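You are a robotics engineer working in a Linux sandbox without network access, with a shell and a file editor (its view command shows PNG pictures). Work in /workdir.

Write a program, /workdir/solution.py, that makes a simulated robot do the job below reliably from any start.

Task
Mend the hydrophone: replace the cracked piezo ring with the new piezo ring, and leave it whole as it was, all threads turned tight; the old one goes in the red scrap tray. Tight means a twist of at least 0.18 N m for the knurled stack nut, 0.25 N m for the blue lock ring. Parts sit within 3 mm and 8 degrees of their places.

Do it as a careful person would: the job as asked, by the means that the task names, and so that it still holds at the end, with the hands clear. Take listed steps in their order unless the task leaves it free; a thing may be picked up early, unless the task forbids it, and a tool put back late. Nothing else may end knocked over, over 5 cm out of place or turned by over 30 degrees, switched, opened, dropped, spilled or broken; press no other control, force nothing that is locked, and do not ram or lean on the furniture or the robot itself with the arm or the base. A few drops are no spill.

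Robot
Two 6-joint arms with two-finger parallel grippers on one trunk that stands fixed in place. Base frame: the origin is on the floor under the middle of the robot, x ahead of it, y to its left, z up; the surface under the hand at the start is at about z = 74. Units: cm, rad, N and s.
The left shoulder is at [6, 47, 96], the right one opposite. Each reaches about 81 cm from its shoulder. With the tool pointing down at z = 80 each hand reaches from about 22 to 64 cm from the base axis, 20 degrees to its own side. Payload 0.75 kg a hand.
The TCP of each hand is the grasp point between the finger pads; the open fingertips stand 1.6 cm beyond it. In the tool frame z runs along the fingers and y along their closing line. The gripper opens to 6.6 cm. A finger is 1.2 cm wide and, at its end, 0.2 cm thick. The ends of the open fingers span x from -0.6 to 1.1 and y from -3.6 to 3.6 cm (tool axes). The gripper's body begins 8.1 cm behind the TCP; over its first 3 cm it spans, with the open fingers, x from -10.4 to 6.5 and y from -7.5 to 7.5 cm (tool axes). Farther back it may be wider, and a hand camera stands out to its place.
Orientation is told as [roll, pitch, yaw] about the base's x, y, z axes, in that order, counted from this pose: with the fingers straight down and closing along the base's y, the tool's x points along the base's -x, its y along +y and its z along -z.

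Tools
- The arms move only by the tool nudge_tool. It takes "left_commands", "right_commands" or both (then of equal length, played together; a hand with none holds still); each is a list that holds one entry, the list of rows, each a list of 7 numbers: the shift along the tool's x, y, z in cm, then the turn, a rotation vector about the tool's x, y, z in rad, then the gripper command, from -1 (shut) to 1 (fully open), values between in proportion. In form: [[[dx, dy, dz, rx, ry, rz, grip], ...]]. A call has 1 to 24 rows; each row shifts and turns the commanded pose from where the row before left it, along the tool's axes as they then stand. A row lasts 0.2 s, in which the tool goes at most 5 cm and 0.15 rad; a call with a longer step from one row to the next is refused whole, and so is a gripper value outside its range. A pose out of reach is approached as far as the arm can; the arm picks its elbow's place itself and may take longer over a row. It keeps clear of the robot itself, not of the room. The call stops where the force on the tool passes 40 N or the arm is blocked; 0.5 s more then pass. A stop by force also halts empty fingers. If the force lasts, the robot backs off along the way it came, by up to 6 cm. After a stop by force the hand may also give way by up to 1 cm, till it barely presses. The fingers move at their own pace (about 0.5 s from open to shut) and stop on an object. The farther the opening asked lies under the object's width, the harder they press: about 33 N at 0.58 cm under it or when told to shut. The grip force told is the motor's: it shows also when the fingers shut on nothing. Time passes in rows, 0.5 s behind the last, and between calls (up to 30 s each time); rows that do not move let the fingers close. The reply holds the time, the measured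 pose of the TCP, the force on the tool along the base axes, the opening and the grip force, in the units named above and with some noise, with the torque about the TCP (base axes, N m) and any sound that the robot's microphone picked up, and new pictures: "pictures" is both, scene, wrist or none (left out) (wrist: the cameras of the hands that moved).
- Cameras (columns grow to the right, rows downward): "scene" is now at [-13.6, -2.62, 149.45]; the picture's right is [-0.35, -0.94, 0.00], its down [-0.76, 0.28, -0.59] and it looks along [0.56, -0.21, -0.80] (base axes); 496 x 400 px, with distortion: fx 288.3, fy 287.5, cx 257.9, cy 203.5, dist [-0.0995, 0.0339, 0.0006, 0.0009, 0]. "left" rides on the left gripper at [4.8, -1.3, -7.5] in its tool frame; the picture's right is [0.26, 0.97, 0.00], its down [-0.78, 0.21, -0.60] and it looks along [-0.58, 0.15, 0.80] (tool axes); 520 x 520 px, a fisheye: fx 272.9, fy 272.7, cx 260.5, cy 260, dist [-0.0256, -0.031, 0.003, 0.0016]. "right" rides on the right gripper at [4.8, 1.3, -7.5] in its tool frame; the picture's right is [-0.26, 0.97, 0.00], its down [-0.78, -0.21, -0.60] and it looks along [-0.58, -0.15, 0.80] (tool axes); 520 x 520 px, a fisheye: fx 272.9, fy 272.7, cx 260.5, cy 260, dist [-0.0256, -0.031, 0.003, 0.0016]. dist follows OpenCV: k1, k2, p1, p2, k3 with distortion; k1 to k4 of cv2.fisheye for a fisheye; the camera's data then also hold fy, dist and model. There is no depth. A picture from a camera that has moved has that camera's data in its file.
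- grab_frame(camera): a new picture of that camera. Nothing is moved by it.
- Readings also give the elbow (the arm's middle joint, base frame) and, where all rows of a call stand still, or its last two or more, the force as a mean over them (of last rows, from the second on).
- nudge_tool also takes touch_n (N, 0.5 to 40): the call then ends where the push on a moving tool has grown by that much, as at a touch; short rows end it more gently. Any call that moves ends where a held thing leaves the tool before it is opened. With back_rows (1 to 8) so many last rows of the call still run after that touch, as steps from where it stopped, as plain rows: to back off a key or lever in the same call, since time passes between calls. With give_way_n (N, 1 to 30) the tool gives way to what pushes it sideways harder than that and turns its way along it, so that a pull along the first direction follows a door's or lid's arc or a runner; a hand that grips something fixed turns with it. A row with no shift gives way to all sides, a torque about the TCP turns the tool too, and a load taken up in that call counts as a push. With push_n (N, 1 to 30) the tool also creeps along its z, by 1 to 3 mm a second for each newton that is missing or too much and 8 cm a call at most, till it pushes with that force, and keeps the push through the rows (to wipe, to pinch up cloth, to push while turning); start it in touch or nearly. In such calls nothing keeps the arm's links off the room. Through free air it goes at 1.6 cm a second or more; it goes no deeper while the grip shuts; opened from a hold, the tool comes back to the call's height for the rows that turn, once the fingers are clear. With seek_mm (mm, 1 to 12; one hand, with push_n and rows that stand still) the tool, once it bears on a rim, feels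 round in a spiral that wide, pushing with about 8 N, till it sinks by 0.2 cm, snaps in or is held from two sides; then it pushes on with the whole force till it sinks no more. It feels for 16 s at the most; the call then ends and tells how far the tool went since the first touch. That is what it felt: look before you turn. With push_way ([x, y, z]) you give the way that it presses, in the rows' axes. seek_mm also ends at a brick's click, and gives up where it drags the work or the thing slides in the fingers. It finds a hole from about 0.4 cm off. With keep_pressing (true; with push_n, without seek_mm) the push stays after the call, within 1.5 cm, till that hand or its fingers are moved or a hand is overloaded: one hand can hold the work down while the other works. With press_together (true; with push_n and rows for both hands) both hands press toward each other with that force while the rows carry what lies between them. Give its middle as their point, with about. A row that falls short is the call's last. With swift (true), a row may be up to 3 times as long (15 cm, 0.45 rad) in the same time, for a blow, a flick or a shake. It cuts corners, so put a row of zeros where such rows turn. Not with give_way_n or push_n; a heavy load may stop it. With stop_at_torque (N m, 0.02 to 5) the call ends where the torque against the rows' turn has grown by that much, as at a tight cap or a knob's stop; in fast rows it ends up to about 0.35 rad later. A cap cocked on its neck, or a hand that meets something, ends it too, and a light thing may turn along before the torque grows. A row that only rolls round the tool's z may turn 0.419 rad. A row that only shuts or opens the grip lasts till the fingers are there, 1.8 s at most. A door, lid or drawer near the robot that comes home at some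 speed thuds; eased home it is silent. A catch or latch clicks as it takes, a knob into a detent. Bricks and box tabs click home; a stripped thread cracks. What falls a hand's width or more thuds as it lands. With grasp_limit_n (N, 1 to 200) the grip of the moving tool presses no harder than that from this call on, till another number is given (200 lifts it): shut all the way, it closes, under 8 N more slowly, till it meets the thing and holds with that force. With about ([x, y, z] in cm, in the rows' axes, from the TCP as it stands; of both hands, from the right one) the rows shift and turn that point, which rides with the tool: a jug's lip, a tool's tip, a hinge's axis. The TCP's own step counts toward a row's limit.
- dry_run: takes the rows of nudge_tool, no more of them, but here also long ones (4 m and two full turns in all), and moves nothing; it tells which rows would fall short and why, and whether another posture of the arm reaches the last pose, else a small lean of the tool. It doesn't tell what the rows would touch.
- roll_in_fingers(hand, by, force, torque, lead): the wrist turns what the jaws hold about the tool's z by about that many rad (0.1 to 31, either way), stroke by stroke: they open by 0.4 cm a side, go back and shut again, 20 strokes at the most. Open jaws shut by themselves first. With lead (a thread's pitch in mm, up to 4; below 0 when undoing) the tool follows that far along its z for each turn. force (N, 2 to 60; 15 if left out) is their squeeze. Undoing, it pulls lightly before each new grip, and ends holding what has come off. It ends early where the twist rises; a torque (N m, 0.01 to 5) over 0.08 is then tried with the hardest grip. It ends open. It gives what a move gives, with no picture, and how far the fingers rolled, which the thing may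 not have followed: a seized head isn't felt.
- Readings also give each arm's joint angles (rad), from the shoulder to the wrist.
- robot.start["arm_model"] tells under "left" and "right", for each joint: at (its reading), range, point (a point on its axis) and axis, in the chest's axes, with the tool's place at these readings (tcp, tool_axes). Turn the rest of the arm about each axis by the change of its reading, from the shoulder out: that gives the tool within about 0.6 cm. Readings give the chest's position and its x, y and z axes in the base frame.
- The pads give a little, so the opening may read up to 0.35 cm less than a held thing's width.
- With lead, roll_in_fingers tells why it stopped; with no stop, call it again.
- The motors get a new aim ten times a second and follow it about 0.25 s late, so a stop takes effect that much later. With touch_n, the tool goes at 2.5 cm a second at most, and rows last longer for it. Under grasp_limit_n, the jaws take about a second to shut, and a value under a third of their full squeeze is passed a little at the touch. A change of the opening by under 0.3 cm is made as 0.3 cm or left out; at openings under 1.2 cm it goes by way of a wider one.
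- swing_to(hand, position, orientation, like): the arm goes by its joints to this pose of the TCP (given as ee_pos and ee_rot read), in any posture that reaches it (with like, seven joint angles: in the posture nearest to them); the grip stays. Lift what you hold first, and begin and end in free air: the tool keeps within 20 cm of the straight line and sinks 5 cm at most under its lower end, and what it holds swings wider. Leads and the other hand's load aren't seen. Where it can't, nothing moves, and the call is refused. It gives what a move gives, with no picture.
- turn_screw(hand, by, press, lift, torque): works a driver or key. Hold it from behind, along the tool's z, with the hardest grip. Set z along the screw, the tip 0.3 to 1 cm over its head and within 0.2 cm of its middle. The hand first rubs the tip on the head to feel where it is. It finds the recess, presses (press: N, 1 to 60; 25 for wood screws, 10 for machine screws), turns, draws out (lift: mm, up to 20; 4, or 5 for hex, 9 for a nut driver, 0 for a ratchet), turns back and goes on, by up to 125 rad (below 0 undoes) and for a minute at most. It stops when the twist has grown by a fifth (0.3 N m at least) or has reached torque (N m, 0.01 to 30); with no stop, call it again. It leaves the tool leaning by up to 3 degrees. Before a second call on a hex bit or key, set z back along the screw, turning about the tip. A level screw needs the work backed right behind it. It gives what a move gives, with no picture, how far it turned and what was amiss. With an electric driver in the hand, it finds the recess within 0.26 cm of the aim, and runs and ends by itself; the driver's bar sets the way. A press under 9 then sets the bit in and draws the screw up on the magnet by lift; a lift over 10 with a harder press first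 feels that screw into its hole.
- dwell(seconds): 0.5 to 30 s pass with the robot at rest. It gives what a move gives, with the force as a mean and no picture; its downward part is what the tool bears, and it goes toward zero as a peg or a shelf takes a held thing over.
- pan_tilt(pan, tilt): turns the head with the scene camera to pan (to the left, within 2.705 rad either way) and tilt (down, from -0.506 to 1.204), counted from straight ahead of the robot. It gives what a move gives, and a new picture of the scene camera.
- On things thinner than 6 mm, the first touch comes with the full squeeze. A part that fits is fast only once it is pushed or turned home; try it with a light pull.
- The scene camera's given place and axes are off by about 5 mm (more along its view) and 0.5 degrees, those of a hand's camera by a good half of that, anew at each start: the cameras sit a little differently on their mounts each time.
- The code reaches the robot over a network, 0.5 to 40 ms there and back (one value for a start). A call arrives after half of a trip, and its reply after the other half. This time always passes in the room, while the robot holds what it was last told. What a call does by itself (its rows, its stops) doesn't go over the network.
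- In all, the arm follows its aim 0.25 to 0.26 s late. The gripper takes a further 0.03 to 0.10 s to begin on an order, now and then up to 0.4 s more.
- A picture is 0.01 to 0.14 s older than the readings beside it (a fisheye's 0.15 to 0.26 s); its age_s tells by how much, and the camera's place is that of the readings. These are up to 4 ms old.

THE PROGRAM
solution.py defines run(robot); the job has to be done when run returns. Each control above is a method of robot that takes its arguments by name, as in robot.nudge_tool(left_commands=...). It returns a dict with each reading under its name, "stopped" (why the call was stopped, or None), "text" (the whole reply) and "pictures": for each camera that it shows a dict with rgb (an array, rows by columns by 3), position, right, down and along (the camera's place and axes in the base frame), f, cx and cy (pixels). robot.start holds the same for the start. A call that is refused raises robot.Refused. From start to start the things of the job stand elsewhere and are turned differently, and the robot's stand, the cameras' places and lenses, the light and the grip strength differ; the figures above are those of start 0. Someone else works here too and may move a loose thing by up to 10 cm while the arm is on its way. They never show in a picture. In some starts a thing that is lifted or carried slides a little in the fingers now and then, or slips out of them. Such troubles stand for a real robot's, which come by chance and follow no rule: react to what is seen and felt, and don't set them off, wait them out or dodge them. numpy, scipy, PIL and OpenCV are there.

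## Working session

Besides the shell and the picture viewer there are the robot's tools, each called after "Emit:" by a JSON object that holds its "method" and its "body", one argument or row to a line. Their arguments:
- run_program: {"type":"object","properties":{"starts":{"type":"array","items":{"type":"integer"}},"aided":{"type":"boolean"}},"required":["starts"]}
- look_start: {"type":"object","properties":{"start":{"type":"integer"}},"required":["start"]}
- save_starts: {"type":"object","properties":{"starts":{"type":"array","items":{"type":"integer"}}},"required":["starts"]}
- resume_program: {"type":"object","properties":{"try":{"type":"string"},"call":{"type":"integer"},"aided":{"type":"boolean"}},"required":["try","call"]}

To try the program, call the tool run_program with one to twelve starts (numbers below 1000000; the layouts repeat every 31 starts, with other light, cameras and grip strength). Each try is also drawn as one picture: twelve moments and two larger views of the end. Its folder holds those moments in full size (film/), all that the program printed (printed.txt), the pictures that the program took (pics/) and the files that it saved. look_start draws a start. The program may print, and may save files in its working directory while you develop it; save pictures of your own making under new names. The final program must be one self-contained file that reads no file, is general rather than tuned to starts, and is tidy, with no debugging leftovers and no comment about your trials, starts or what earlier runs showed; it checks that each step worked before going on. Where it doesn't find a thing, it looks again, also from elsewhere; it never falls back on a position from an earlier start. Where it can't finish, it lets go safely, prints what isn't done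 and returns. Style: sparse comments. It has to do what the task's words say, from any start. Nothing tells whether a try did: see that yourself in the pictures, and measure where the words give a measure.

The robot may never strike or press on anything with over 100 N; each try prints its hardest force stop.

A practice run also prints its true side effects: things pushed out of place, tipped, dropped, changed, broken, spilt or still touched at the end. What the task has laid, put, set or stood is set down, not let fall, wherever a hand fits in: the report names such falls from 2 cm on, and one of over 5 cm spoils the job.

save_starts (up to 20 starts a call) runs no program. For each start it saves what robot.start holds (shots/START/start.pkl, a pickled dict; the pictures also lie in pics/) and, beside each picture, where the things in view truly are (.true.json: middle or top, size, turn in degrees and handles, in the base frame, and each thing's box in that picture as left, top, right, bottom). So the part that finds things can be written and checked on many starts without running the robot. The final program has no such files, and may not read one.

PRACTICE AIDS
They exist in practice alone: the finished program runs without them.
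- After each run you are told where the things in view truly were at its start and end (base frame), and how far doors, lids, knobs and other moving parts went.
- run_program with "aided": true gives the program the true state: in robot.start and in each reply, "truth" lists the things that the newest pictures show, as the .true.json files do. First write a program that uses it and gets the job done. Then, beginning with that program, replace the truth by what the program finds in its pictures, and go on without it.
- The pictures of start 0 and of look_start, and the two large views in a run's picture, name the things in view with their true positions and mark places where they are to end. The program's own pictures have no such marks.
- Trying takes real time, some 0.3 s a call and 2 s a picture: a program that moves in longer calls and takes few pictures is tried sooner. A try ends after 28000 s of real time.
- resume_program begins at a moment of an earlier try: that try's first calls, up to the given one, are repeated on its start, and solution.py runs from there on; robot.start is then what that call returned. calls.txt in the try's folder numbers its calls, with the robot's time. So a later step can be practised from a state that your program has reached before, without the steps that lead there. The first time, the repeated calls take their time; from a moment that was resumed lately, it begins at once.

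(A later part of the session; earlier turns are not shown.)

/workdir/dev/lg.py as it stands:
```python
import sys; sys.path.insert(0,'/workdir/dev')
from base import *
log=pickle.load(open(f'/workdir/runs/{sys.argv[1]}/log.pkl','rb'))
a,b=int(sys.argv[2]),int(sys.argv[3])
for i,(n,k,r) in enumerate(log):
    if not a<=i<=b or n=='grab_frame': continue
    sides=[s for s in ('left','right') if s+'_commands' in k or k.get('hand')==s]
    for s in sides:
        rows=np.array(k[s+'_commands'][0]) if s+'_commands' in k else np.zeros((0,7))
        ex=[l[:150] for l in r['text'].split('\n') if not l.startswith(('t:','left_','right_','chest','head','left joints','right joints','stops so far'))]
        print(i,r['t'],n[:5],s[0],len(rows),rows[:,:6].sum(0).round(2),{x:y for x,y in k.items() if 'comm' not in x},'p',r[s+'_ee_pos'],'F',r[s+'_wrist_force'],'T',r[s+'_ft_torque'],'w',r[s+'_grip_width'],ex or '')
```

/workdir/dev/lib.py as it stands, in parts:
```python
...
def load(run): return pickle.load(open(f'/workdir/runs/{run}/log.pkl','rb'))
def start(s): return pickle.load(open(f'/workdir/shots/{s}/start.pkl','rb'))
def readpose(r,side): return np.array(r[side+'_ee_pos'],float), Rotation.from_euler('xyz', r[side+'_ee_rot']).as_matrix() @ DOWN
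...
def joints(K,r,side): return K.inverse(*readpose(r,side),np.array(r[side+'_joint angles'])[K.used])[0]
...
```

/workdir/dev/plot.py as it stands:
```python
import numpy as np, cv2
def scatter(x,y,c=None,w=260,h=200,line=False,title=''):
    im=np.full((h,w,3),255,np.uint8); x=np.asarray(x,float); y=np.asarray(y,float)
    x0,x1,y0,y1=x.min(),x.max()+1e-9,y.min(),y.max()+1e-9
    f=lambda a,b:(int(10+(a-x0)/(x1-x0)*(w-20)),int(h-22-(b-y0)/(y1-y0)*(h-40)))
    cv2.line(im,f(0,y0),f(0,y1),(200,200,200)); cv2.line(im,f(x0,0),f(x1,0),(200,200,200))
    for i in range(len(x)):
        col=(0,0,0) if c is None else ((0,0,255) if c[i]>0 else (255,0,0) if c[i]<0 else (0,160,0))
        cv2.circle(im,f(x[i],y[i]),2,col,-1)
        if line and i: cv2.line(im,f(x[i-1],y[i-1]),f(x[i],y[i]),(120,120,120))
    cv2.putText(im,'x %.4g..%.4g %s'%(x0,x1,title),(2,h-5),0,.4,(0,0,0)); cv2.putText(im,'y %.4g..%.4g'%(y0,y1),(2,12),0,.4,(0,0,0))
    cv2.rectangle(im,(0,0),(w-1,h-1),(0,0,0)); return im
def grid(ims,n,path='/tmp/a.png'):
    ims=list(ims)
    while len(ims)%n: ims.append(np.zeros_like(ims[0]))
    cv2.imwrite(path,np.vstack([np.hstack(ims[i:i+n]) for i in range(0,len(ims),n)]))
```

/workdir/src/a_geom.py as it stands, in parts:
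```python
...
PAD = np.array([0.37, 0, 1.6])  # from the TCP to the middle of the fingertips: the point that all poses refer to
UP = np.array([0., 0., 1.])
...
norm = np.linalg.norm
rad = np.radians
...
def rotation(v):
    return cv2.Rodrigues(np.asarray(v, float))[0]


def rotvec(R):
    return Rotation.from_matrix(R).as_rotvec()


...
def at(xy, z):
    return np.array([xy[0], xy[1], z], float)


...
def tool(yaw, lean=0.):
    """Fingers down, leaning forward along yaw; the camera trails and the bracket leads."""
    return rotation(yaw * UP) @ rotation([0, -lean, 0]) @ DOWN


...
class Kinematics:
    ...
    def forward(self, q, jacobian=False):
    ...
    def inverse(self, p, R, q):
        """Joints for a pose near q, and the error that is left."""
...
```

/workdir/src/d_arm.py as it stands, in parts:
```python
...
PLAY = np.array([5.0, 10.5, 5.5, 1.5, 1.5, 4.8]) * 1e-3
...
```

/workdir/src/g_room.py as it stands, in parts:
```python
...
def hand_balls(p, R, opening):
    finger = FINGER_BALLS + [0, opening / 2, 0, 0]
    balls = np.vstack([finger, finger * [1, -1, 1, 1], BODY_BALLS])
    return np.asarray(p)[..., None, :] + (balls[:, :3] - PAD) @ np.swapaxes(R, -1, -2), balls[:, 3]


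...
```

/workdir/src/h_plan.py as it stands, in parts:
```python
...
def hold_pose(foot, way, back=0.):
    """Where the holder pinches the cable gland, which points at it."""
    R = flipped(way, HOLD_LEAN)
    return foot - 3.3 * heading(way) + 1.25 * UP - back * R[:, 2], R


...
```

View /workdir/runs/031_start1/film.png

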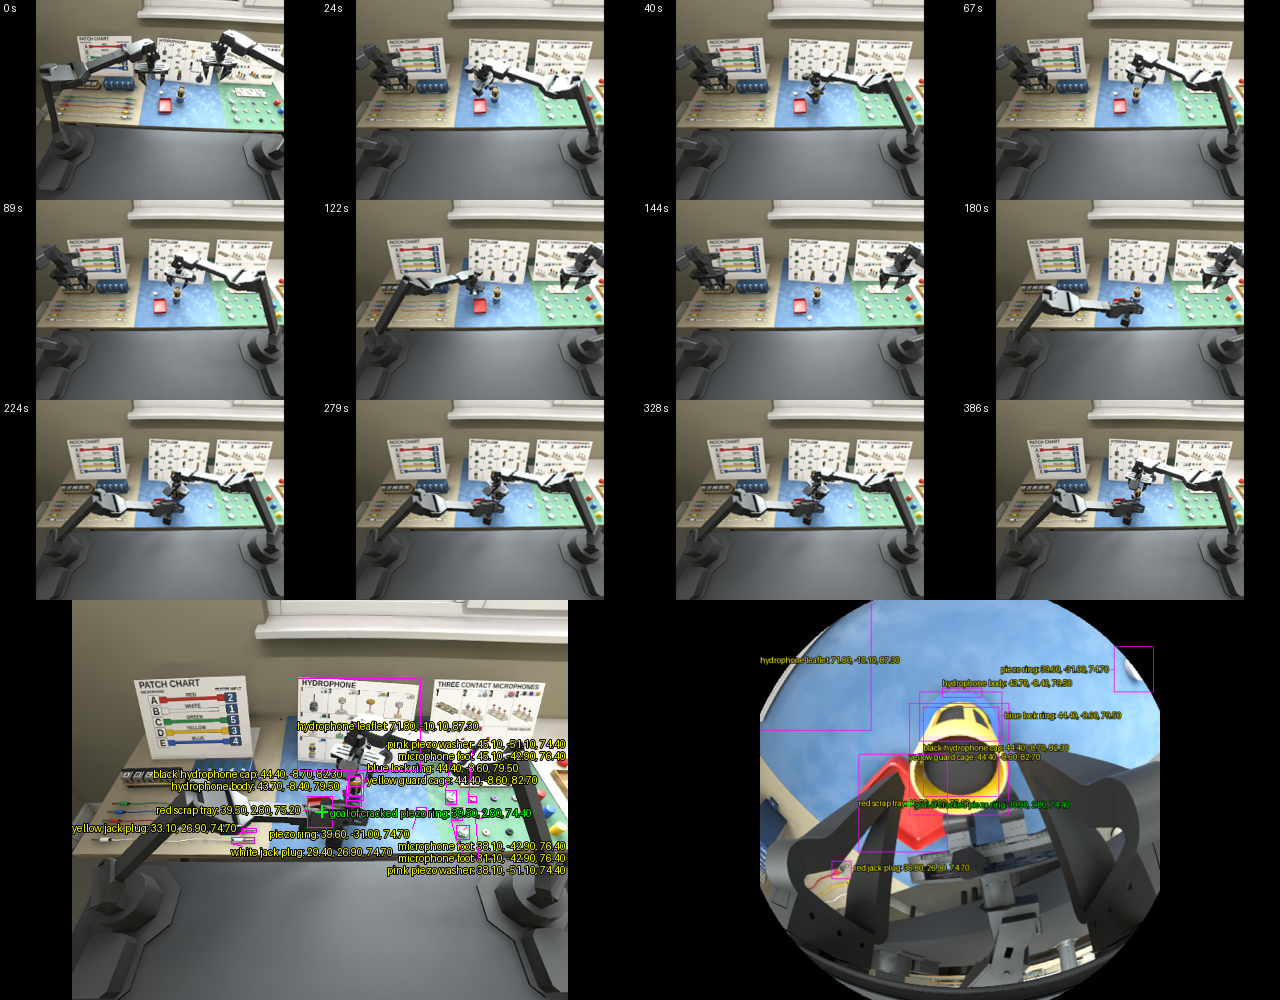

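```bash
cd /workdir/dev && cat > w1.py <<'E'
from lib import *
L=load(sys.argv[1]); t=L[0][2]['t']; rows=[]
for i,(n,k,r) in enumerate(L[1:],1):
    rows.append((i,r['t']-t,r['wall'],len(r.get('pictures',{})),r['left_grip_width'],r['right_grip_width'],sum(len(k[x][0]) for x in k if 'commands' in x))); t=r['t']
rows=np.array(rows)
for a,b in eval(sys.argv[2]):
    R=rows[a:b]; A=np.c_[np.ones(len(R)),R[:,1],R[:,3]]; print(a,b,'sim %.0f wall %.0f'%(R[:,1].sum(),R[:,2].sum()),'per call, per sim s, per pic',np.linalg.lstsq(A,R[:,2],rcond=None)[0].round(2))
if len(sys.argv)>3: print(rows[eval(sys.argv[3])].round(2))
for i,(n,k,r) in enumerate(L):
    for t in r.get('truth',[]):
        if t['name']=='piezo ring' and 66<i<102: print(i,t['centre'],end=' ')
E
python w1.py 031_start1 "[(0,17),(17,67),(67,101),(101,113),(113,160),(160,200),(200,241)]" "np.r_[110:134,225:241]"; python lg.py 031_start1 79 87 | cut -c1-150
```

```text
0 17 sim 27 wall 36 per call, per sim s, per pic [0.21 0.79 1.37]
17 67 sim 78 wall 107 per call, per sim s, per pic [0.2  1.04 1.11]
67 101 sim 67 wall 64 per call, per sim s, per pic [0.51 0.64 0.91]
101 113 sim 20 wall 20 per call, per sim s, per pic [0.71 0.54 0.  ]
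113 160 sim 75 wall 244 per call, per sim s, per pic [1.4  2.36 0.22]
160 200 sim 60 wall 168 per call, per sim s, per pic [0.4  2.57 0.  ]
200 241 sim 58 wall 159 per call, per sim s, per pic [0.62 2.3  0.  ]
[[111.     1.3    1.57   0.     3.35   4.42   4.  ]
 [112.     0.9    1.77   0.     1.55   4.42   1.  ]
 [113.     0.7    1.87   0.     1.55   4.42   1.  ]
 [114.     3.     7.2    0.     1.55   5.83  12.  ]
 [115.     0.7    3.27   1.     1.55   5.83   1.  ]
 [116.     4.    10.62   0.     1.55   6.6    9.  ]
 [117.     1.6    4.58   0.     1.55   6.6    5.  ]
 [118.     0.9    3.16   0.     1.55   6.6    2.  ]
 [119.     1.4    4.12   0.     1.55   5.6    1.  ]
 [120.     1.7    6.07   0.     1.15   5.6    6.  ]
 [121.     2.     7.     0.     1.15   6.6    4.  ]
 [122.     1.4    5.78   0.     1.15   5.6    1.  ]
 [123.     1.7    6.9    0.     1.15   5.6    6.  ]
 [124.     1.9    6.97   0.     1.15   6.6    4.  ]
 [125.     1.4    4.46   0.     1.15   6.6    4.  ]
 [126.     1.4    4.77   0.     1.15   5.6    1.  ]
 [127.     1.7    6.86   0.     1.15   5.58   6.  ]
 [128.     1.5    4.81   0.     1.15   6.58   4.  ]
 [129.     1.4    4.45   0.     1.15   5.6    1.  ]
 [130.     1.3    4.9    0.     1.15   5.6    3.  ]
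 [131.     2.3    8.83   0.     1.15   6.6    4.  ]
 [132.     1.3    4.85   0.     1.15   6.6    4.  ]
 [133.     1.4    4.27   0.     1.15   6.6    4.  ]
 [134.     1.4    4.83   0.     1.15   5.6    1.  ]
 [226.     1.4    5.43   0.     1.15   5.53   1.  ]
 [227.     1.1    5.25   0.     1.15   5.53   3.  ]
 [228.     2.4    6.43   0.     1.15   6.6    4.  ]
 [229.     1.4    3.72   0.     1.15   6.6    4.  ]
 [230.     1.3    3.34   0.     1.15   6.6    4.  ]
 [231.     1.4    3.74   0.     1.15   5.53   1.  ]
 [232.     1.2    3.51   0.     1.15   5.53   3.  ]
 [233.     1.7    4.44   0.     1.15   6.6    1.  ]
 [234.     1.4    3.35   0.     1.15   6.6    4.  ]
 [235.     1.3    3.62   0.     1.15   6.6    4.  ]
 [236.     1.3    3.11   0.     1.15   6.6    4.  ]
 [237.     1.3    3.06   0.     1.15   6.6    4.  ]
 [238.     1.5    2.97   0.     1.15   4.2    1.  ]
 [239.     1.1    2.63   0.     1.15   4.2    3.  ]
 [240.     0.9    2.19   0.     1.15   4.2    2.  ]
 [241.     0.9    2.49   0.     1.15   5.8    1.  ]]
67 [50.5, 6.1, 74.7] 68 [50.5, 6.1, 74.7] 69 [50.5, 6.1, 74.7] 70 [50.5, 6.1, 74.7] 71 [50.5, 6.1, 74.7] 72 [50.5, 6.1, 74.7] 73 [50.5, 6.1, 74.7] 74 [50.5, 6.1, 74.7] 75 [50.5, 6.1, 74.7] 76 [50.5, 6.1, 74.7] 77 [50.5, 6.1, 74.7] 78 [50.5, 6.0, 74.7] 79 [50.4, 6.1, 74.7] 80 [30.7, -3.2, 76.6] 81 [30.6, -3.2, 76.6] 82 [30.7, -3.3, 76.3] 83 [30.6, -3.3, 74.7] 84 [30.6, -3.3, 74.7] 85 [30.6, -3.3, 74.7] 86 [30.8, -3.9, 74.7] 87 [33.0, -8.9, 74.7] 88 [33.0, -8.9, 74.7] 89 [33.0, -8.9, 74.7] 90 [33.0, -8.9, 74.7] 91 [33.0, -8.9, 74.7] 92 [33.0, -8.9, 74.7] 93 [33.0, -8.9, 74.7] 94 [33.0, -8.9, 74.7] 95 [33.0, -8.9, 74.7] 96 [33.0, -8.9, 74.7] 97 [32.9, -9.0, 74.7] 98 [39.9, -31.0, 76.4] 99 [39.8, -30.8, 76.1] 100 [39.6, -31.0, 74.7] 101 [39.6, -31.0, 74.7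] 79 129.4 nudge r 1 [-0.34  0.3   0.2   0.01  0.01 -0.  ] {'swift': True} p [29.97, -40.09, 103.5] F [-3.2, -2.2, -2.7] T [0.06, 0.09, 0.04] w 6.6 
80 133.5 nudge l 18 [ 12.54 -17.44  -6.02   0.    -0.01  -0.  ] {'swift': True} p [30.98, -3.57, 77.95] F [0.0, -0.9, 0.7] T [0.07, 0.05, -0.04] w 2.6
81 134.8 nudge l 4 [-0.42 -0.06 -0.21  0.01 -0.01 -0.  ] {} p [30.95, -3.52, 77.94] F [-3.9, 8.7, 1.0] T [-0.05, -0.07, 0.05] w 2.65 
82 136.2 nudge l 4 [ 0.07 -0.12  0.28  0.    0.   -0.  ] {} p [31.02, -3.67, 77.64] F [-3.2, 7.6, -0.2] T [-0.1, -0.05, 0.01] w 2.65 
83 137.5 nudge l 4 [ 1.   -0.06  1.88 -0.01  0.01  0.  ] {} p [30.93, -3.62, 76.0] F [-1.5, 6.1, 2.9] T [0.02, 0.02, -0.04] w 2.65 
84 139.2 nudge l 1 [0. 0. 0. 0. 0. 0.] {} p [30.88, -3.61, 75.98] F [-1.3, 3.3, 0.4] T [-0.08, -0.06, -0.01] w 4.35 
85 143.6 nudge l 19 [  3.98  44.12 -27.58  -0.09   0.27  -0.48] {'swift': True} p [30.41, 40.81, 103.43] F [0.9, -1.6, -3.2] T [-0.01, -0.09, 0.05] w 
86 147.5 nudge r 16 [-16.18  30.59  23.43  -0.     0.01  -1.07] {'swift': True} p [30.53, -3.7, 80.41] F [1.0, 0.9, 1.9] T [-0.02, 0.06, 0.03] w 4.4 
87 148.3 nudge r 1 [0. 0. 0. 0. 0. 0.] {'pictures': 'wrist'} p [30.49, -3.69, 80.32] F [1.8, 1.8, 2.3] T [-0.03, 0.08, 0.03] w 4.4 
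```

```bash
cd /workdir/runs && ls -l --time-style=full-iso 024_start*/{solution.py,log.pkl,film.png,dbg.txt} 022_start*/{solution.py,log.pkl,film.png} 031_start1/{solution.py,ck_17.pkl,ck_67.pkl,log.pkl,film.png} | awk '{print $7,$9}' | cut -c1-8,19-; nproc; ps aux --sort=-%cpu | head -5 | cut -c1-200
```

```text
00:00:00 022_start1/film.png
19:42:40 022_start1/log.pkl
19:38:51 022_start1/solution.py
00:00:00 022_start4/film.png
19:42:42 022_start4/log.pkl
19:38:51 022_start4/solution.py
20:05:22 024_start10/dbg.txt
00:00:00 024_start10/film.png
20:05:23 024_start10/log.pkl
20:00:41 024_start10/solution.py
20:05:20 024_start13/dbg.txt
00:00:00 024_start13/film.png
20:05:22 024_start13/log.pkl
20:00:41 024_start13/solution.py
20:03:17 024_start19/dbg.txt
00:00:00 024_start19/film.png
20:03:19 024_start19/log.pkl
20:00:37 024_start19/solution.py
20:03:07 024_start4/dbg.txt
00:00:00 024_start4/film.png
20:03:08 024_start4/log.pkl
20:00:41 024_start4/solution.py
21:50:15 031_start1/ck_17.pkl
21:52:15 031_start1/ck_67.pkl
00:00:00 031_start1/film.png
22:03:15 031_start1/log.pkl
21:49:31 031_start1/solution.py
2
USER       PID %CPU %MEM    VSZ   RSS TTY      STAT START   TIME COMMAND
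root         1  0.2  0.3  65620 13264 ?        S<Ll 17:34   0:47 /process_api --firecracker-init --addr 0.0.0.0:2024 --max-ws-buffer-size 32768 --block-local-connections --log-vsock-port 5002 --contro
root      5314  0.1  0.0      0     0 ?        I    22:03   0:00 [kdamond.0]
root      5313  0.0  0.0      0     0 ?        I    22:03   0:00 [kworker/0:0-virtio_vsock]
```

```bash
cd /workdir/dev && cat > w2.py <<'E'
from lib import *
run=sys.argv[1]; L=load(run); S=start(int(run.split('start')[1])); ims=[]
for side in ('right','left'):
    K=Kinematics(S,side); q=joints(K,L[0][2],side); aim=q+[0,-.006,0,0,0,0]; p,R=K.forward(aim); p=p-R@PAD; out=[]
    for i,(n,k,r) in enumerate(L[1:],1):
        if side+'_commands' not in k: continue
        A=[aim]
        for row in k[side+'_commands'][0]:
            p=p+R@np.array(row[:3]); R=R@rotation(row[3:6]); aim=K.inverse(p+R@PAD,R,aim)[0]; A.append(aim)
        q0=q; q=joints(K,r,side); out.append((i,aim-q,q-q0,r[side+'_grip_width'],np.array(A)[-1]-np.array(A)[-2]))
    n=np.array([o[0] for o in out]); e=np.array([o[1] for o in out])*1e3; d=np.array([o[4] for o in out])*1e3
    for j in (0,1,2,4): ims.append(scatter(n,e[:,j],np.where(np.abs(d[:,j])>3,np.sign(d[:,j]),0),w=380,h=260,title='%s j%d'%(side,j+1)))
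grid(ims,4)
E
python w2.py 031_start1
```

```text
(no output)
```

View /tmp/a.png

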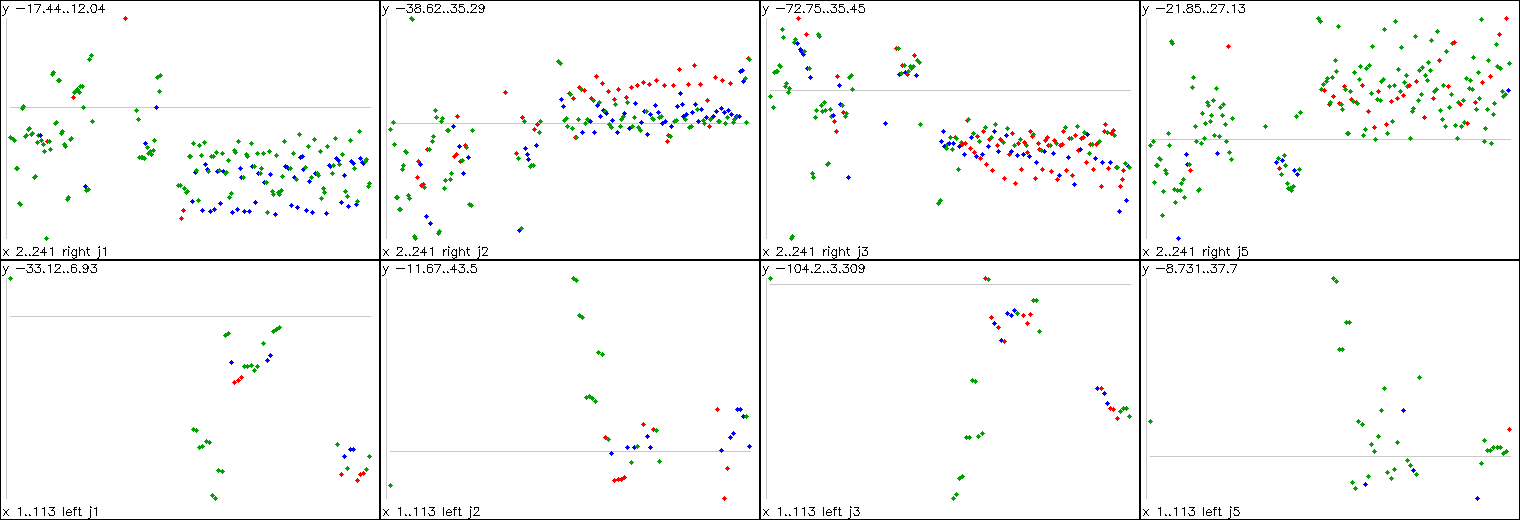

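```bash
cd /workdir/dev && cat > w3.py <<'E'
from lib import *
run=sys.argv[1]; L=load(run); S=start(int(run.split('start')[1])); ims=[]
for side in ('right','left'):
    K=Kinematics(S,side); q=joints(K,L[0][2],side); q00=q; aim=q+[0,-.006,0,0,0,0]; p,R=K.forward(aim); p=p-R@PAD; calls=[]
    for i,(n,k,r) in enumerate(L[1:],1):
        if side+'_commands' not in k: continue
        A=[];G=[]
        for row in k[side+'_commands'][0]:
            p=p+R@np.array(row[:3]); R=R@rotation(row[3:6]); aim=K.inverse(p+R@PAD,R,aim)[0]; A.append(aim)
            P,_,J=K.forward(aim,True); Ji=np.linalg.inv(J); c=P-[40,0,90]; X=np.eye(6); X[:3,3:]=-np.array([[0,-c[2],c[1]],[c[2],0,-c[0]],[-c[1],c[0],0]]); G.append(Ji@X)
        q0=q; q=joints(K,r,side); calls.append((i,np.array(A),np.array(G),q0,q,r[side+'_grip_width'],J))
    def res(x):
        out=[]
        for i,A,G,q0,q,w,J in calls:
            s=q0
            for c in A+G@x[:6]-x[12:18]: s=np.clip(s,c-x[6:12],c+x[6:12])
            out.append(np.r_[J[:3]@(q-s),(q-s)])
        return np.array(out)
    free=np.array([not (5.4<c[5]<5.7 or c[5]<1.7 or (c[5]==4.2)) for c in calls])
    x0=np.r_[np.zeros(6),PLAY,0,-.006,0,0,0,0]
    f=least_squares(lambda x:np.r_[(res(x)[free][:,3:]/[.002,.004,.005,.004,.004,.004]).ravel(),(x-x0)/np.r_[[1]*3,[.02]*3,[.01]*6,[.01]*6]],x0,loss='soft_l1',x_scale=np.r_[[.1]*3,[.002]*15])
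    x=f.x; r=res(x); print(side,'E',x[:3],x[3:6]*1e3,'play',x[6:12]*1e3,'sag',x[12:]*1e3,'rms',r[free].std(0)*np.r_[[10]*3,[1e3]*6])
    n=np.array([c[0] for c in calls])
    for j in (0,1,2,7): ims.append(scatter(n[free],r[free,j]*(10 if j<3 else 1e3),w=380,h=260,title='%s %d'%(side,j)))
grid(ims,4)
E
python w3.py 031_start1
```

```text
right E [-0.204  0.273  0.887] [15.463 -8.631  1.518] play [ 4.209 19.613 22.302  3.184  7.926  7.217] sag [ -2.206 -25.192  -3.831   7.76   -3.202  -5.496] rms [ 1.846  1.898  2.921  3.22   8.829 13.147  1.853  7.657  4.05 ]
left E [-0.502 -0.234  0.247] [-20.047 -14.775 -20.749] play [12.439 10.95  29.87   8.935  5.171 14.86 ] sag [ -8.522 -13.356  -9.659   0.982 -27.236 -26.335] rms [ 3.813  3.816  4.876  7.314  5.329 13.219  5.644  7.292  4.698]
```

View /tmp/a.png

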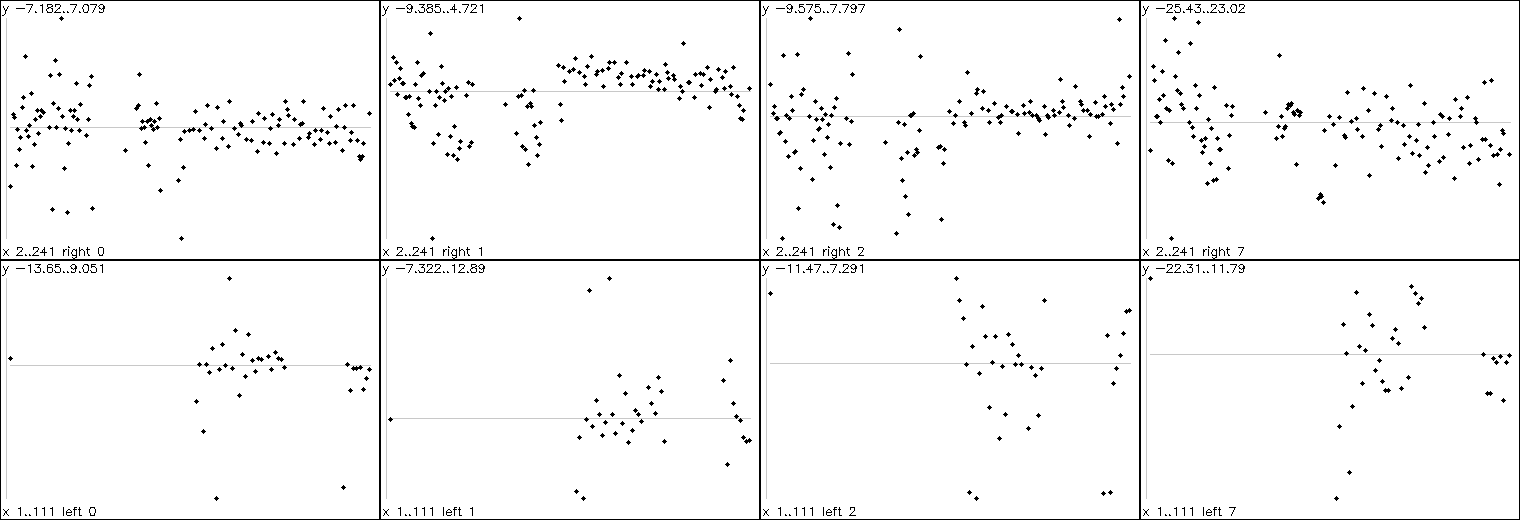

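```bash
cd /workdir/dev && cat > w4.py <<'E'
from lib import *
run=sys.argv[1]; L=load(run); side=sys.argv[2]; a,b=map(int,sys.argv[3:5])
p,R=readpose(L[0][2],side); np.set_printoptions(precision=2)
for i,(n,k,r) in enumerate(L[1:],1):
    if side+'_commands' not in k: continue
    p0=p; rows=k[side+'_commands'][0]
    for row in rows: p=p+R@np.array(row[:3]); R=R@rotation(row[3:6])
    P,Q=readpose(r,side)
    if a<=i<=b: print(i,len(rows),'sw' if k.get('swift') else '  ','move',(p-p0).round(1),'at',P.round(1),'err',(P-p).round(2),(rotvec(Q@R.T)*1e3).round(0),'F',r[side+'_wrist_force'],[l[:110] for l in r['text'].split('\n') if not l.startswith(('t:','left_','right_','chest','head','left joints','right joints','stops so far'))] or '')
E
python w4.py 031_start1 right 0 56 | cut -c1-260
```

```text
2 7 sw move [ -6.2 -19.7  -0.9] at [ 30.1 -40.  103.7] err [-0.12  0.17 -0.02] [ 7.  3. -4.] F [4.8, 3.2, 2.1] 
4 11 sw move [12.1 34.5 -8.9] at [42.2 -5.9 94.9] err [-0.09 -0.25  0.09] [-4. -1. -9.] F [-8.3, -9.5, -3.0] 
5 1    move [0. 0. 0.] at [42.3 -5.8 95. ] err [-0.03 -0.18  0.17] [-4. -1. -9.] F [-8.9, -10.1, -2.2] 
6 5 sw move [-0.5 -0.   0.8] at [42.1 -5.7 94.8] err [ 0.34 -0.06 -0.78] [-16.   6. -11.] F [7.7, 10.7, 2.0] 
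7 1    move [0. 0. 0.] at [42.1 -5.7 94.8] err [ 0.34 -0.06 -0.78] [-16.   6. -11.] F [9.6, 9.7, 1.1] 
8 3 sw move [-0.3 -4.3  4. ] at [41.5 -9.8 98.7] err [ 0.05  0.2  -0.85] [-15.   7.   6.] F [9.4, 8.7, 2.5] 
9 1    move [0. 0. 0.] at [41.5 -9.8 98.7] err [ 0.04  0.2  -0.84] [-15.   7.   6.] F [9.9, 8.8, 1.7] 
10 5 sw move [-2.   3.  -4.1] at [39.7 -6.9 95.9] err [0.23 0.03 0.38] [-0. -5. -2.] F [0.4, -1.6, 2.1] 
11 1    move [0. 0. 0.] at [39.7 -6.8 95.8] err [0.25 0.06 0.33] [ 2. -6. -4.] F [1.7, 1.3, 3.3] 
12 3 sw move [ 3.3  0.5 -1.7] at [42.6 -6.2 93.6] err [-0.16  0.17 -0.14] [-8.  4. 11.] F [-9.8, -9.9, -1.9] 
13 1    move [0. 0. 0.] at [42.6 -6.2 93.7] err [-0.15  0.17 -0.13] [-8.  4. 11.] F [-8.6, -9.8, -2.6] 
14 5 sw move [-5.2  7.5 -0.9] at [37.9  1.1 91.7] err [ 0.27 -0.06 -1.15] [-17.   7.  -8.] F [7.4, 10.8, 0.0] 
15 1    move [0. 0. 0.] at [37.9  1.1 91.7] err [ 0.26 -0.08 -1.16] [-19.   8.  -8.] F [3.9, 7.5, -0.8] 
16 4 sw move [ 9.4  0.8 -0.9] at [46.9  1.8 92. ] err [-0.1  -0.2   0.08] [-9.  4. 11.] F [-7.4, -7.6, 0.0] 
17 1    move [0. 0. 0.] at [46.9  1.8 92. ] err [-0.09 -0.2   0.08] [-9.  4. 11.] F [-8.3, -9.8, -1.3] 
18 4 sw move [-1.9 -9.2 -0.1] at [45.  -7.  90.8] err [-0.15  0.18 -1.09] [-15.  13.   7.] F [8.3, 8.6, 0.2] 
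19 1    move [0. 0. 0.] at [45.  -7.  90.8] err [-0.17  0.15 -1.08] [-16.  14.   7.] F [7.6, 8.1, -1.3] 
20 6    move [-0.2  0.2 -3.2] at [45.1 -6.8 88.6] err [ 0.08  0.08 -0.02] [-1.  0. -0.] F [4.6, 4.7, 0.9] 
21 4    move [-0.3 -0.3 -8. ] at [45.  -7.  81.3] err [0.26 0.24 0.64] [ 6. -4. -1.] F [0.5, 1.7, 2.6] 
22 5    move [ 0.   0.2 -1. ] at [44.8 -6.9 79.8] err [0.12 0.07 0.12] [ 1.  0. -3.] F [0.4, 0.0, -0.6] 
23 4    move [0.1 0.  0.4] at [44.9 -7.  79.7] err [ 0.06 -0.   -0.3 ] [-5.  3. -1.] F [0.1, 0.1, -1.1] 
24 4    move [-0.  0. -0.] at [44.9 -7.  79.7] err [ 0.05 -0.01 -0.31] [-6.  2.  0.] F [0.6, 0.1, 0.1] 
25 1    move [0. 0. 0.] at [44.8 -7.  79.7] err [-0.01 -0.05 -0.34] [-10.   4.  -1.] F [4.8, 4.0, 1.0] 
26 4    move [-0.5 -1.5  0.3] at [44.2 -7.8 79.7] err [-0.2   0.65 -0.62] [-4. -2.  7.] F [9.8, 10.9, -1.7] 
27 1    move [-0.3  0.6 -0.8] at [44.1 -7.9 79.7] err [0.09 0.05 0.14] [ 1. -2. -0.] F [-0.8, -0.6, 1.7] 
28 1    move [0. 0. 0.] at [44.1 -7.9 79.7] err [0.09 0.05 0.14] [ 1. -2. -0.] F [-1.4, -1.5, 0.5] 
29 4    move [ 0.2  0.1 11.4] at [44.  -7.9 89.6] err [-0.15 -0.14 -1.34] [-21.  19.  -0.] F [0.2, 1.1, -3.1] 
30 11 sw move [-0.7 -0.5  1.8] at [43.7 -8.6 91.5] err [ 0.23 -0.31 -1.26] [-23.  19.   1.] F [0.5, -0.2, -3.6] 
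31 1    move [0. 0. 0.] at [43.7 -8.6 91.5] err [ 0.23 -0.3  -1.23] [-21.  19.   1.] F [0.5, -1.5, -2.9] 
32 5 sw move [ 1.  -0.1 -0.8] at [44.3 -8.3 92.1] err [-0.16  0.16  0.15] [ 0.  1. -3.] F [-6.7, -6.7, 0.1] 
33 1    move [0. 0. 0.] at [44.3 -8.3 92. ] err [-0.15  0.15  0.13] [-2.  2. -3.] F [-8.0, -7.9, -0.6] 
34 4 sw move [-3.2 -0.6  6.3] at [41.6 -9.1 97.4] err [ 0.43 -0.01 -0.82] [-11.  10. -12.] F [7.7, 8.8, 1.1] 
35 1    move [0. 0. 0.] at [41.6 -9.1 97.4] err [ 0.42 -0.02 -0.81] [-11.  10. -12.] F [9.2, 8.4, 2.1] 
36 3 sw move [ 3.2  1.1 -6.3] at [44.3 -8.2 92. ] err [-0.07 -0.27  0.11] [-4. -1. -4.] F [-2.2, -1.2, 0.2] 
37 1    move [0. 0. 0.] at [44.4 -8.2 92. ] err [-0.   -0.22  0.09] [-0. -4. -2.] F [-1.0, 0.0, 2.0] 
38 5 sw move [-1.   0.3  0.8] at [43.7 -7.9 91.7] err [ 0.32 -0.26 -1.06] [-18.  13. -11.] F [5.2, 4.8, -0.9] 
39 1    move [0. 0. 0.] at [43.7 -7.9 91.7] err [ 0.31 -0.26 -1.04] [-17.  12. -11.] F [4.6, 5.2, -1.1] 
40 5 sw move [ 0.2 -0.8 -0. ] at [43.5 -8.3 91.8] err [-0.13  0.13 -0.92] [-20.  15.  -3.] F [-1.7, 0.1, -2.2] 
41 1    move [0. 0. 0.] at [43.5 -8.3 91.8] err [-0.12  0.12 -0.9 ] [-20.  15.  -3.] F [-1.0, 0.1, -2.5] 
42 13 sw move [ 0.8  0.1 -1. ] at [44.2 -8.1 90.8] err [-0.21  0.24 -0.99] [-13.  12.   8.] F [4.9, 5.3, -1.3] 
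43 1    move [0. 0. 0.] at [44.2 -8.1 90.8] err [-0.23  0.21 -0.98] [-13.  12.   8.] F [4.3, 4.9, -1.3] 
44 6    move [-0.2  0.1 -3.6] at [44.3 -8.2 88. ] err [ 0.07  0.08 -0.11] [ 0. -2.  3.] F [3.9, 4.9, 1.2] 
45 4    move [0.1 0.2 0.7] at [44.2 -8.3 88.1] err [-0.1  -0.18 -0.75] [-16.  13.   1.] F [-2.1, -3.2, -1.6] 
46 4    move [0.  0.1 0.3] at [44.3 -8.  88.3] err [-0.05 -0.06 -0.87] [-9. 10. -3.] F [5.5, 6.8, -1.0] 
47 4    move [-0.3 -0.3 -7.9] at [44.5 -8.  81.9] err [0.38 0.25 0.64] [  7. -10.  -5.] F [1.3, 1.6, 2.9] 
48 5    move [ 0.1  0.2 -1. ] at [44.5 -8.  80.2] err [ 0.23  0.14 -0.04] [-1. -2.  1.] F [2.7, 4.6, 0.1] 
49 4    move [0.1 0.1 0.3] at [44.4 -8.1 80. ] err [ 0.11 -0.05 -0.59] [-7.  3.  0.] F [7.1, 6.9, -1.6] 
50 1    move [0. 0. 0.] at [44.4 -8.1 80. ] err [ 0.08 -0.09 -0.59] [-8.  4.  0.] F [7.5, 6.7, -0.7] 
51 21    move [-0.7  0.7  0.3] at [44.2 -8.  80. ] err [ 0.55 -0.68 -0.91] [-17.   2. -22.] F [9.2, 6.9, -0.1] 
52 1    move [ 0.5 -0.6 -0.4] at [44.1 -8.1 80. ] err [-0.05 -0.13 -0.44] [-7.  8.  2.] F [-5.5, -5.2, -0.6] 
53 1    move [0. 0. 0.] at [44.1 -8.2 80. ] err [-0.09 -0.17 -0.45] [-11.   9.   2.] F [-2.0, -1.9, 0.6] 
54 4    move [-0.1 -0.  11.1] at [43.9 -8.4 90. ] err [-0.16 -0.33 -1.6 ] [-22.  17.  -6.] F [-0.5, 0.2, -3.0] 
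55 9 sw move [-1.5  0.4  0.3] at [42.9 -7.8 90.9] err [ 0.38 -0.18 -0.97] [-17.   8.   1.] F [9.8, 9.0, -0.5] 
56 1    move [0. 0. 0.] at [42.9 -7.8 90.9] err [ 0.37 -0.18 -0.96] [-16.  10.   1.] F [9.6, 8.4, 0.9] 
```

```bash
cd /workdir/dev && python w4.py 031_start1 right 57 126 | cut -c1-200 | sed 's/ at / /; s/move//' ; python w4.py 031_start1 left 0 113 | cut -c1-200 | awk 'NR%2==1' | sed 's/ at / /; s/move//'
```

```text
57 11 sw  [-12.5 -32.5  11.9] [ 30.1 -40.  103.9] err [0.06 0.24 0.07] [13. -5.  1.] F [5.3, 2.9, 1.0] 
79 1 sw  [ 0.3  0.3 -0.2] [ 30.  -40.1 103.5] err [-0.37 -0.19 -0.09] [14.  1. -2.] F [-3.2, -2.2, -2.7] 
86 16 sw  [ -0.4  36.1 -23.5] [30.5 -3.7 80.4] err [0.61 0.07 0.31] [  5. -13.  -5.] F [1.0, 0.9, 1.9] 
87 1     [0. 0. 0.] [30.5 -3.7 80.3] err [0.57 0.08 0.22] [  4. -13.  -4.] F [1.8, 1.8, 2.3] 
88 6 sw  [ 0.4  0.3 13.4] [30.4 -3.8 92.2] err [ 0.1  -0.24 -1.3 ] [-31.   4.   7.] F [0.9, 0.2, -4.3] 
89 1     [0. 0. 0.] [30.4 -3.8 92.3] err [ 0.1  -0.25 -1.25] [-31.   4.   7.] F [-0.3, -0.9, -3.5] 
90 8 sw  [  2.9  -5.6 -13.4] [33.5 -9.  80.8] err [0.32 0.16 0.66] [  7. -16.  -1.] F [0.5, 0.7, 1.4] 
91 1     [0. 0. 0.] [33.5 -9.  80.7] err [0.32 0.17 0.6 ] [  7. -16.  -1.] F [0.5, 2.5, 2.2] 
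92 5     [-0.1  0.4 -2.6] [33.3 -8.8 77.6] err [ 0.23 -0.12  0.08] [-4. -6.  1.] F [-1.1, -0.8, 0.4] 
93 4     [ 0.   0.1 -0.2] [33.3 -8.9 77.3] err [ 0.15 -0.25 -0.03] [-11.  -4.   5.] F [-3.6, -3.9, 1.8] 
94 5     [-0.  -0.  -1.6] [33.3 -8.9 75.7] err [ 0.14 -0.25 -0.08] [-13.  -4.   5.] F [-2.4, -4.6, 1.8] 
95 4     [-0.   0.   0.1] [33.3 -8.8 75.7] err [ 0.17 -0.22 -0.14] [-13.  -4.   3.] F [-0.9, -1.8, -0.3] 
96 4     [0. 0. 0.] [33.3 -8.8 75.7] err [ 0.13 -0.24 -0.14] [-14.  -4.   3.] F [-1.6, -1.6, 0.1] 
97 1     [0. 0. 0.] [33.2 -8.7 75.7] err [ 0.1  -0.14 -0.12] [-9. -1.  2.] F [-0.7, -0.5, -0.4] 
98 18 sw  [  6.6 -22.6   1.2] [ 40.3 -30.8  77.5] err [0.56 0.32 0.48] [  8. -12.   2.] F [0.9, -0.1, 2.3] 
99 4     [0.1 0.4 0. ] [ 40.2 -30.7  77.1] err [0.36 0.13 0.07] [10. -7.  2.] F [2.2, 1.2, 0.3] 
100 4     [-0.4 -0.2 -1.8] [ 40.  -30.9  75.8] err [0.58 0.08 0.48] [11. -8. -1.] F [-0.2, 0.1, 3.2] 
101 1     [0. 0. 0.] [ 40.  -31.   75.6] err [0.51 0.03 0.35] [ 6. -7. -2.] F [-1.8, -1.6, 3.1] 
102 12 sw  [-9.2 -9.2 28.7] [ 30.  -40.3 103.6] err [-0.23 -0.13 -0.37] [ 4.  6. 10.] F [1.1, 0.6, -2.7] 
114 12 sw  [ 13.4  32.  -13.7] [43.6 -8.4 90. ] err [-0.03 -0.23 -0.21] [ -4.  -2. -11.] F [-7.7, -8.4, -0.8] 
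115 1     [0. 0. 0.] [43.6 -8.4 90. ] err [-0.02 -0.22 -0.2 ] [ -4.  -2. -11.] F [-7.6, -7.7, -1.4] 
116 9     [ 0.2 -0.4 -8.3] [43.9 -8.4 82. ] err [-0.    0.12  0.03] [-4. -4.  4.] F [2.4, 3.5, -0.5] 
117 5     [ 0.   0.1 -2. ] [44.1 -8.3 80. ] err [0.15 0.18 0.04] [-2. -7.  4.] F [1.8, 1.8, 0.9] 
118 2 sw  [0.2 0.4 0.5] [44.  -8.3 80. ] err [-0.08 -0.23 -0.42] [-9.  5. 13.] F [-5.2, -5.3, -0.7] 
119 1     [0. 0. 0.] [44.  -8.3 80. ] err [-0.05 -0.22 -0.4 ] [-9.  2.  7.] F [0.7, 0.6, 1.9] 
120 6     [-0.  -0.6  0.1] [44.1 -8.6 80. ] err [ 0.04  0.06 -0.5 ] [-8.  3. -5.] F [6.9, 6.6, 0.6] 
121 4 sw  [-0.2  0.5 -0.8] [44.  -8.5 79.9] err [ 0.19 -0.35  0.12] [-5. -1.  8.] F [-7.1, -8.0, 1.9] 
122 1     [0. 0. 0.] [44.1 -8.4 80. ] err [ 0.25 -0.28  0.18] [-3. -4.  1.] F [-0.8, -1.8, 2.7] 
123 6     [ 0.2 -0.6  0.8] [44.1 -8.7 79.9] err [-0.02  0.02 -0.61] [-12.   3.  -2.] F [4.1, 4.4, -2.8] 
124 4 sw  [-0.3  0.6 -0.8] [44.1 -8.5 79.8] err [ 0.27 -0.42  0.03] [-5. -2.  7.] F [-5.8, -7.1, 0.9] 
125 4     [ 0.2 -0.   0.6] [44.2 -8.3 79.8] err [ 0.15 -0.19 -0.6 ] [-6.  0. -1.] F [5.3, 5.6, -1.7] 
126 1     [0. 0. 0.] [44.1 -8.4 79.8] err [ 0.11 -0.25 -0.61] [-8.  2. -1.] F [6.7, 6.5, -0.2] 
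1 9 sw  [-4.1 31.5  3. ] [ 30.4  40.1 103.7] err [ 0.28 -0.11 -0.  ] [-15.  -3.  -2.] F [4.0, -3.2, 1.5] 
59 1     [0. 0. 0.] [34.7 -4.5 95.2] err [ 0.01  0.41 -0.14] [-1. -0.  9.] F [-3.2, 9.5, -1.0] 
61 1     [0. 0. 0.] [35.9 -7.6 91.1] err [ 0.15  0.33 -0.  ] [5. 1. 2.] F [-3.5, 12.3, -0.5] 
63 1     [0. 0. 0.] [37.9 -3.2 91.3] err [-0.23 -0.19 -0.87] [16.  7.  1.] F [3.9, -8.8, -1.4] 
65 1     [0. 0. 0.] [31.2 -4.7 93.2] err [ 0.19 -0.14  0.65] [-8. -9. -1.] F [0.4, -1.9, 1.4] 
67 1     [0. 0. 0.] [37.7 -5.6 90.2] err [-0.01  0.03  0.2 ] [ 3. -2.  4.] F [-3.9, 7.5, 0.4] 
69 1     [0. 0. 0.] [51.3  6.9 80.1] err [ 0.32 -0.32  0.54] [-12.   1.   5.] F [0.9, -0.9, 2.1] 
71 4     [0.2 0.2 0.5] [50.3  5.8 76.9] err [-0.45 -0.15 -0.74] [10. 15. -2.] F [-3.9, 4.7, -1.0] 
73 4     [-0.   0.1 -0.1] [50.4  5.9 76.8] err [-0.5  -0.1  -0.97] [ 9. 16. -3.] F [6.5, -8.2, -2.2] 
75 5     [-0.2  0.2 -2. ] [50.6  5.7 76. ] err [-0.22 -0.2  -0.11] [ 3. 11.  0.] F [-6.5, 6.6, 2.0] 
77 4     [-0.1  0.1 -0.3] [50.7  5.7 76. ] err [-0.14 -0.22 -0.05] [3. 6. 1.] F [1.4, -1.0, 0.2] 
80 18 sw  [-20.2  -9.5   1.6] [31.  -3.6 78. ] err [ 0.33 -0.03  0.27] [-7. -8.  1.] F [0.0, -0.9, 0.7] 
82 4     [-0.  -0.1 -0.3] [31.  -3.7 77.6] err [ 0.13  0.21 -0.07] [ 9. -3.  1.] F [-3.2, 7.6, -0.2] 
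84 1     [0. 0. 0.] [30.9 -3.6 76. ] err [0.38 0.06 0.36] [-1. -2.  7.] F [-1.3, 3.3, 0.4] 
103 19 sw  [  6.1 -47.5 -24.8] [37.  -6.5 79.6] err [0.34 0.04 0.28] [10. -3.  4.] F [-1.9, 7.3, 3.5] 
105 4     [-0.3  0.1  0.4] [38.5 -6.8 77.2] err [ 0.11  0.03 -0.97] [16.  0. -2.] F [3.1, -9.5, -4.3] 
107 4     [-0.2 -0.1 -0.3] [38.5 -6.8 77.9] err [ 0.18  0.09 -0.33] [10. -1.  2.] F [0.0, 0.7, 0.0] 
109 6     [ 1.4 -0.4 -1.5] [39.6 -7.5 76.6] err [-0.14 -0.16 -0.03] [ 6. -2. -3.] F [-1.0, 1.3, 0.5] 
111 4     [ 0. -0.  0.] [39.6 -7.5 76.5] err [-0.09 -0.16 -0.06] [3. 2. 2.] F [-2.9, 6.9, 1.7] 
113 1     [-0.1 -0.2  0.5] [39.7 -7.5 76.6] err [ 0.05  0.04 -0.57] [11. -0. -2.] F [0.5, 0.2, 0.4] 
```

```bash
cd /workdir/dev && cat > w3.py <<'E'
from lib import *
np.set_printoptions(precision=1)
for run in sys.argv[1:]:
  L=load(run); S=start(int(run.split('start')[1]))
  for side in ('right','left'):
    K=Kinematics(S,side); q=joints(K,L[0][2],side); aim=q; p,R=K.forward(aim); p=p-R@PAD; calls=[]; s0=q; A=[]
    for i,(n,k,r) in enumerate(L[1:],1):
        if side+'_commands' not in k:
            if k.get('hand')==side: break
            continue
        if r['stopped']: break
        rows=np.array(k[side+'_commands'][0])
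        for row in rows:
            p=p+R@row[:3]; R=R@rotation(row[3:6]); aim=K.inverse(p+R@PAD,R,aim)[0]; A.append(aim)
        if len(rows)>1 and norm(rows[-2:,:3],axis=1).max()>.75: continue
        q=joints(K,r,side); w=r[side+'_grip_width']
        if not (5.4<w<5.7 or w<1.7 or w==4.2) and len(A)>2: calls.append((i,np.array(A),s0,q,K.forward(q,True)[2]))
        s0=q; A=[]
    if len(calls)<8: continue
    def res(x):
        out=[]
        for i,A,q0,q,J in calls:
            s=q0
            for c in A-x[6:12]: s=np.clip(s,c-x[:6],c+x[:6])
            out.append(J@(q-s)-np.r_[x[12:15],0,0,0])
        return np.array(out)
    x0=np.r_[PLAY,0,-.006,0,0,0,0,0,0,0]
    f=least_squares(lambda x:np.r_[(res(x)/[.1,.1,.1,.004,.004,.004]).ravel(),(x-x0)/np.r_[[.005]*12,[.01]*3]],x0,loss='soft_l1',x_scale=np.r_[[.002]*12,[.1]*3])
    x=f.x; r=res(x); print(run,side,len(calls),'play',x[:6]*1e3,'sag',x[6:12]*1e3,'rms',r.std(0)*np.r_[[10]*3,[1e3]*3])
E
python w3.py 031_start1 030_start1 024_start4 024_start10 024_start13 024_start19
```

```text
031_start1 right 103 play [ 3.2 14.1  9.5  1.3 -2.3  5.8] sag [ -7.5   1.4 -15.9   4.5   3.8  -8.2] rms [2.  1.6 1.6 4.2 3.4 2.9]
031_start1 left 25 play [ 7.8 14.6 14.8  9.3 -2.1 14.7] sag [-13.8   4.7 -34.1   9.    3.6 -27.1] rms [4.1 2.6 2.2 5.1 8.2 6.8]
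030_start1 right 31 play [ 5.4 13.3  6.1  2.5  1.1  6.7] sag [ -2.4 -13.5  12.2   0.6  -8.   -2. ] rms [2.3 1.9 1.6 4.7 5.3 1.9]
024_start4 left 36 play [ 5.2 12.8  9.1  1.2  2.9  7. ] sag [ -4.6 -12.3   6.8   6.9  -4.9  -7.1] rms [1.8 1.5 1.3 3.6 2.9 3. ]
024_start10 right 34 play [ 4.5 11.7  6.7  1.5  1.2  6.8] sag [ -5.6 -16.4  13.2   2.3 -10.6  -3.1] rms [1.8 1.6 2.1 2.7 3.1 2.9]
024_start10 left 35 play [ 3.9 12.3  7.7  1.6  2.1  4.7] sag [-5.  -6.1  1.7 -2.2  1.9 -4.4] rms [1.7 1.7 0.8 2.1 2.3 2.3]
024_start13 right 34 play [ 6.1 12.   8.   1.9  2.   6.5] sag [-6.6 -8.3 -1.5  9.1 -3.2 -6.2] rms [1.7 1.7 1.3 2.1 2.4 3.7]
024_start13 left 35 play [ 4.4 13.5  7.8  1.3  0.9  5.7] sag [ -5.6 -10.2   8.3  -3.4  -4.5  -5.1] rms [1.8 1.8 1.1 2.8 2.9 3.4]
024_start19 right 32 play [ 5.  12.7  8.   2.1  1.3  6. ] sag [-3.9 -7.9  0.1  3.7 -2.6 -4.4] rms [2.2 1.3 1.4 2.8 3.4 3.6]
```

```bash
cd /workdir/dev && cat > t8.py <<'E'
from lib import *
foot=at((44,-8),74); way=0
c,r=hand_balls(*hold_pose(foot,way),1.2)
for z,op in ((4.6,6.6),(5.2,6.6),(5.95,4.4),(10.45,3.8)):
    o=[]
    for a in range(0,181,10):
        C,Rr=hand_balls(foot+z*UP,tool(np.pi+rad(a)),op); d=norm(C[:,None]-c,axis=-1)-Rr[:,None]-r; i,j=np.unravel_index(d.argmin(),d.shape); o.append('%d:%.1f(%d,%d)'%(a,d.min(),i,j))
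    print(z,*o)
E
python t8.py
```

```text
4.6 0:0.5(18,19) 10:0.8(18,19) 20:1.5(18,19) 30:1.5(10,16) 40:0.7(10,16) 50:-0.1(10,16) 60:-0.9(10,16) 70:-1.6(10,16) 80:-2.0(11,16) 90:-2.3(11,16) 100:-2.1(11,16) 110:-1.7(11,16) 120:-1.0(11,16) 130:-0.2(11,16) 140:0.6(11,16) 150:0.6(16,16) 160:0.2(16,16) 170:-0.0(16,16) 180:-0.1(16,16)
5.2 0:1.0(18,19) 10:1.3(18,19) 20:2.0(18,19) 30:1.5(10,16) 40:0.7(10,16) 50:-0.2(10,16) 60:-0.9(10,16) 70:-1.6(10,16) 80:-2.1(10,16) 90:-2.2(10,16) 100:-1.9(10,16) 110:-1.4(11,16) 120:-0.8(11,16) 130:-0.0(11,16) 140:0.8(11,16) 150:1.0(16,16) 160:0.6(16,16) 170:0.4(16,16) 180:0.3(16,16)
5.95 0:1.5(18,20) 10:1.8(18,20) 20:2.1(10,16) 30:1.5(10,16) 40:0.8(10,16) 50:0.2(10,16) 60:-0.3(10,16) 70:-0.7(10,16) 80:-1.0(10,16) 90:-1.0(10,16) 100:-0.9(10,16) 110:-0.5(10,16) 120:-0.0(10,16) 130:0.5(11,16) 140:1.1(11,16) 150:1.5(16,16) 160:1.2(16,16) 170:1.0(16,16) 180:0.9(16,16)
10.45 0:4.0(3,16) 10:3.6(9,16) 20:3.1(9,16) 30:2.7(9,16) 40:2.2(9,16) 50:1.9(9,16) 60:1.6(9,16) 70:1.3(9,16) 80:1.2(9,16) 90:1.2(9,16) 100:1.4(9,16) 110:1.6(9,16) 120:1.9(9,16) 130:2.3(9,16) 140:2.7(9,16) 150:3.1(8,16) 160:3.5(8,16) 170:4.0(8,16) 180:4.4(2,16)
```

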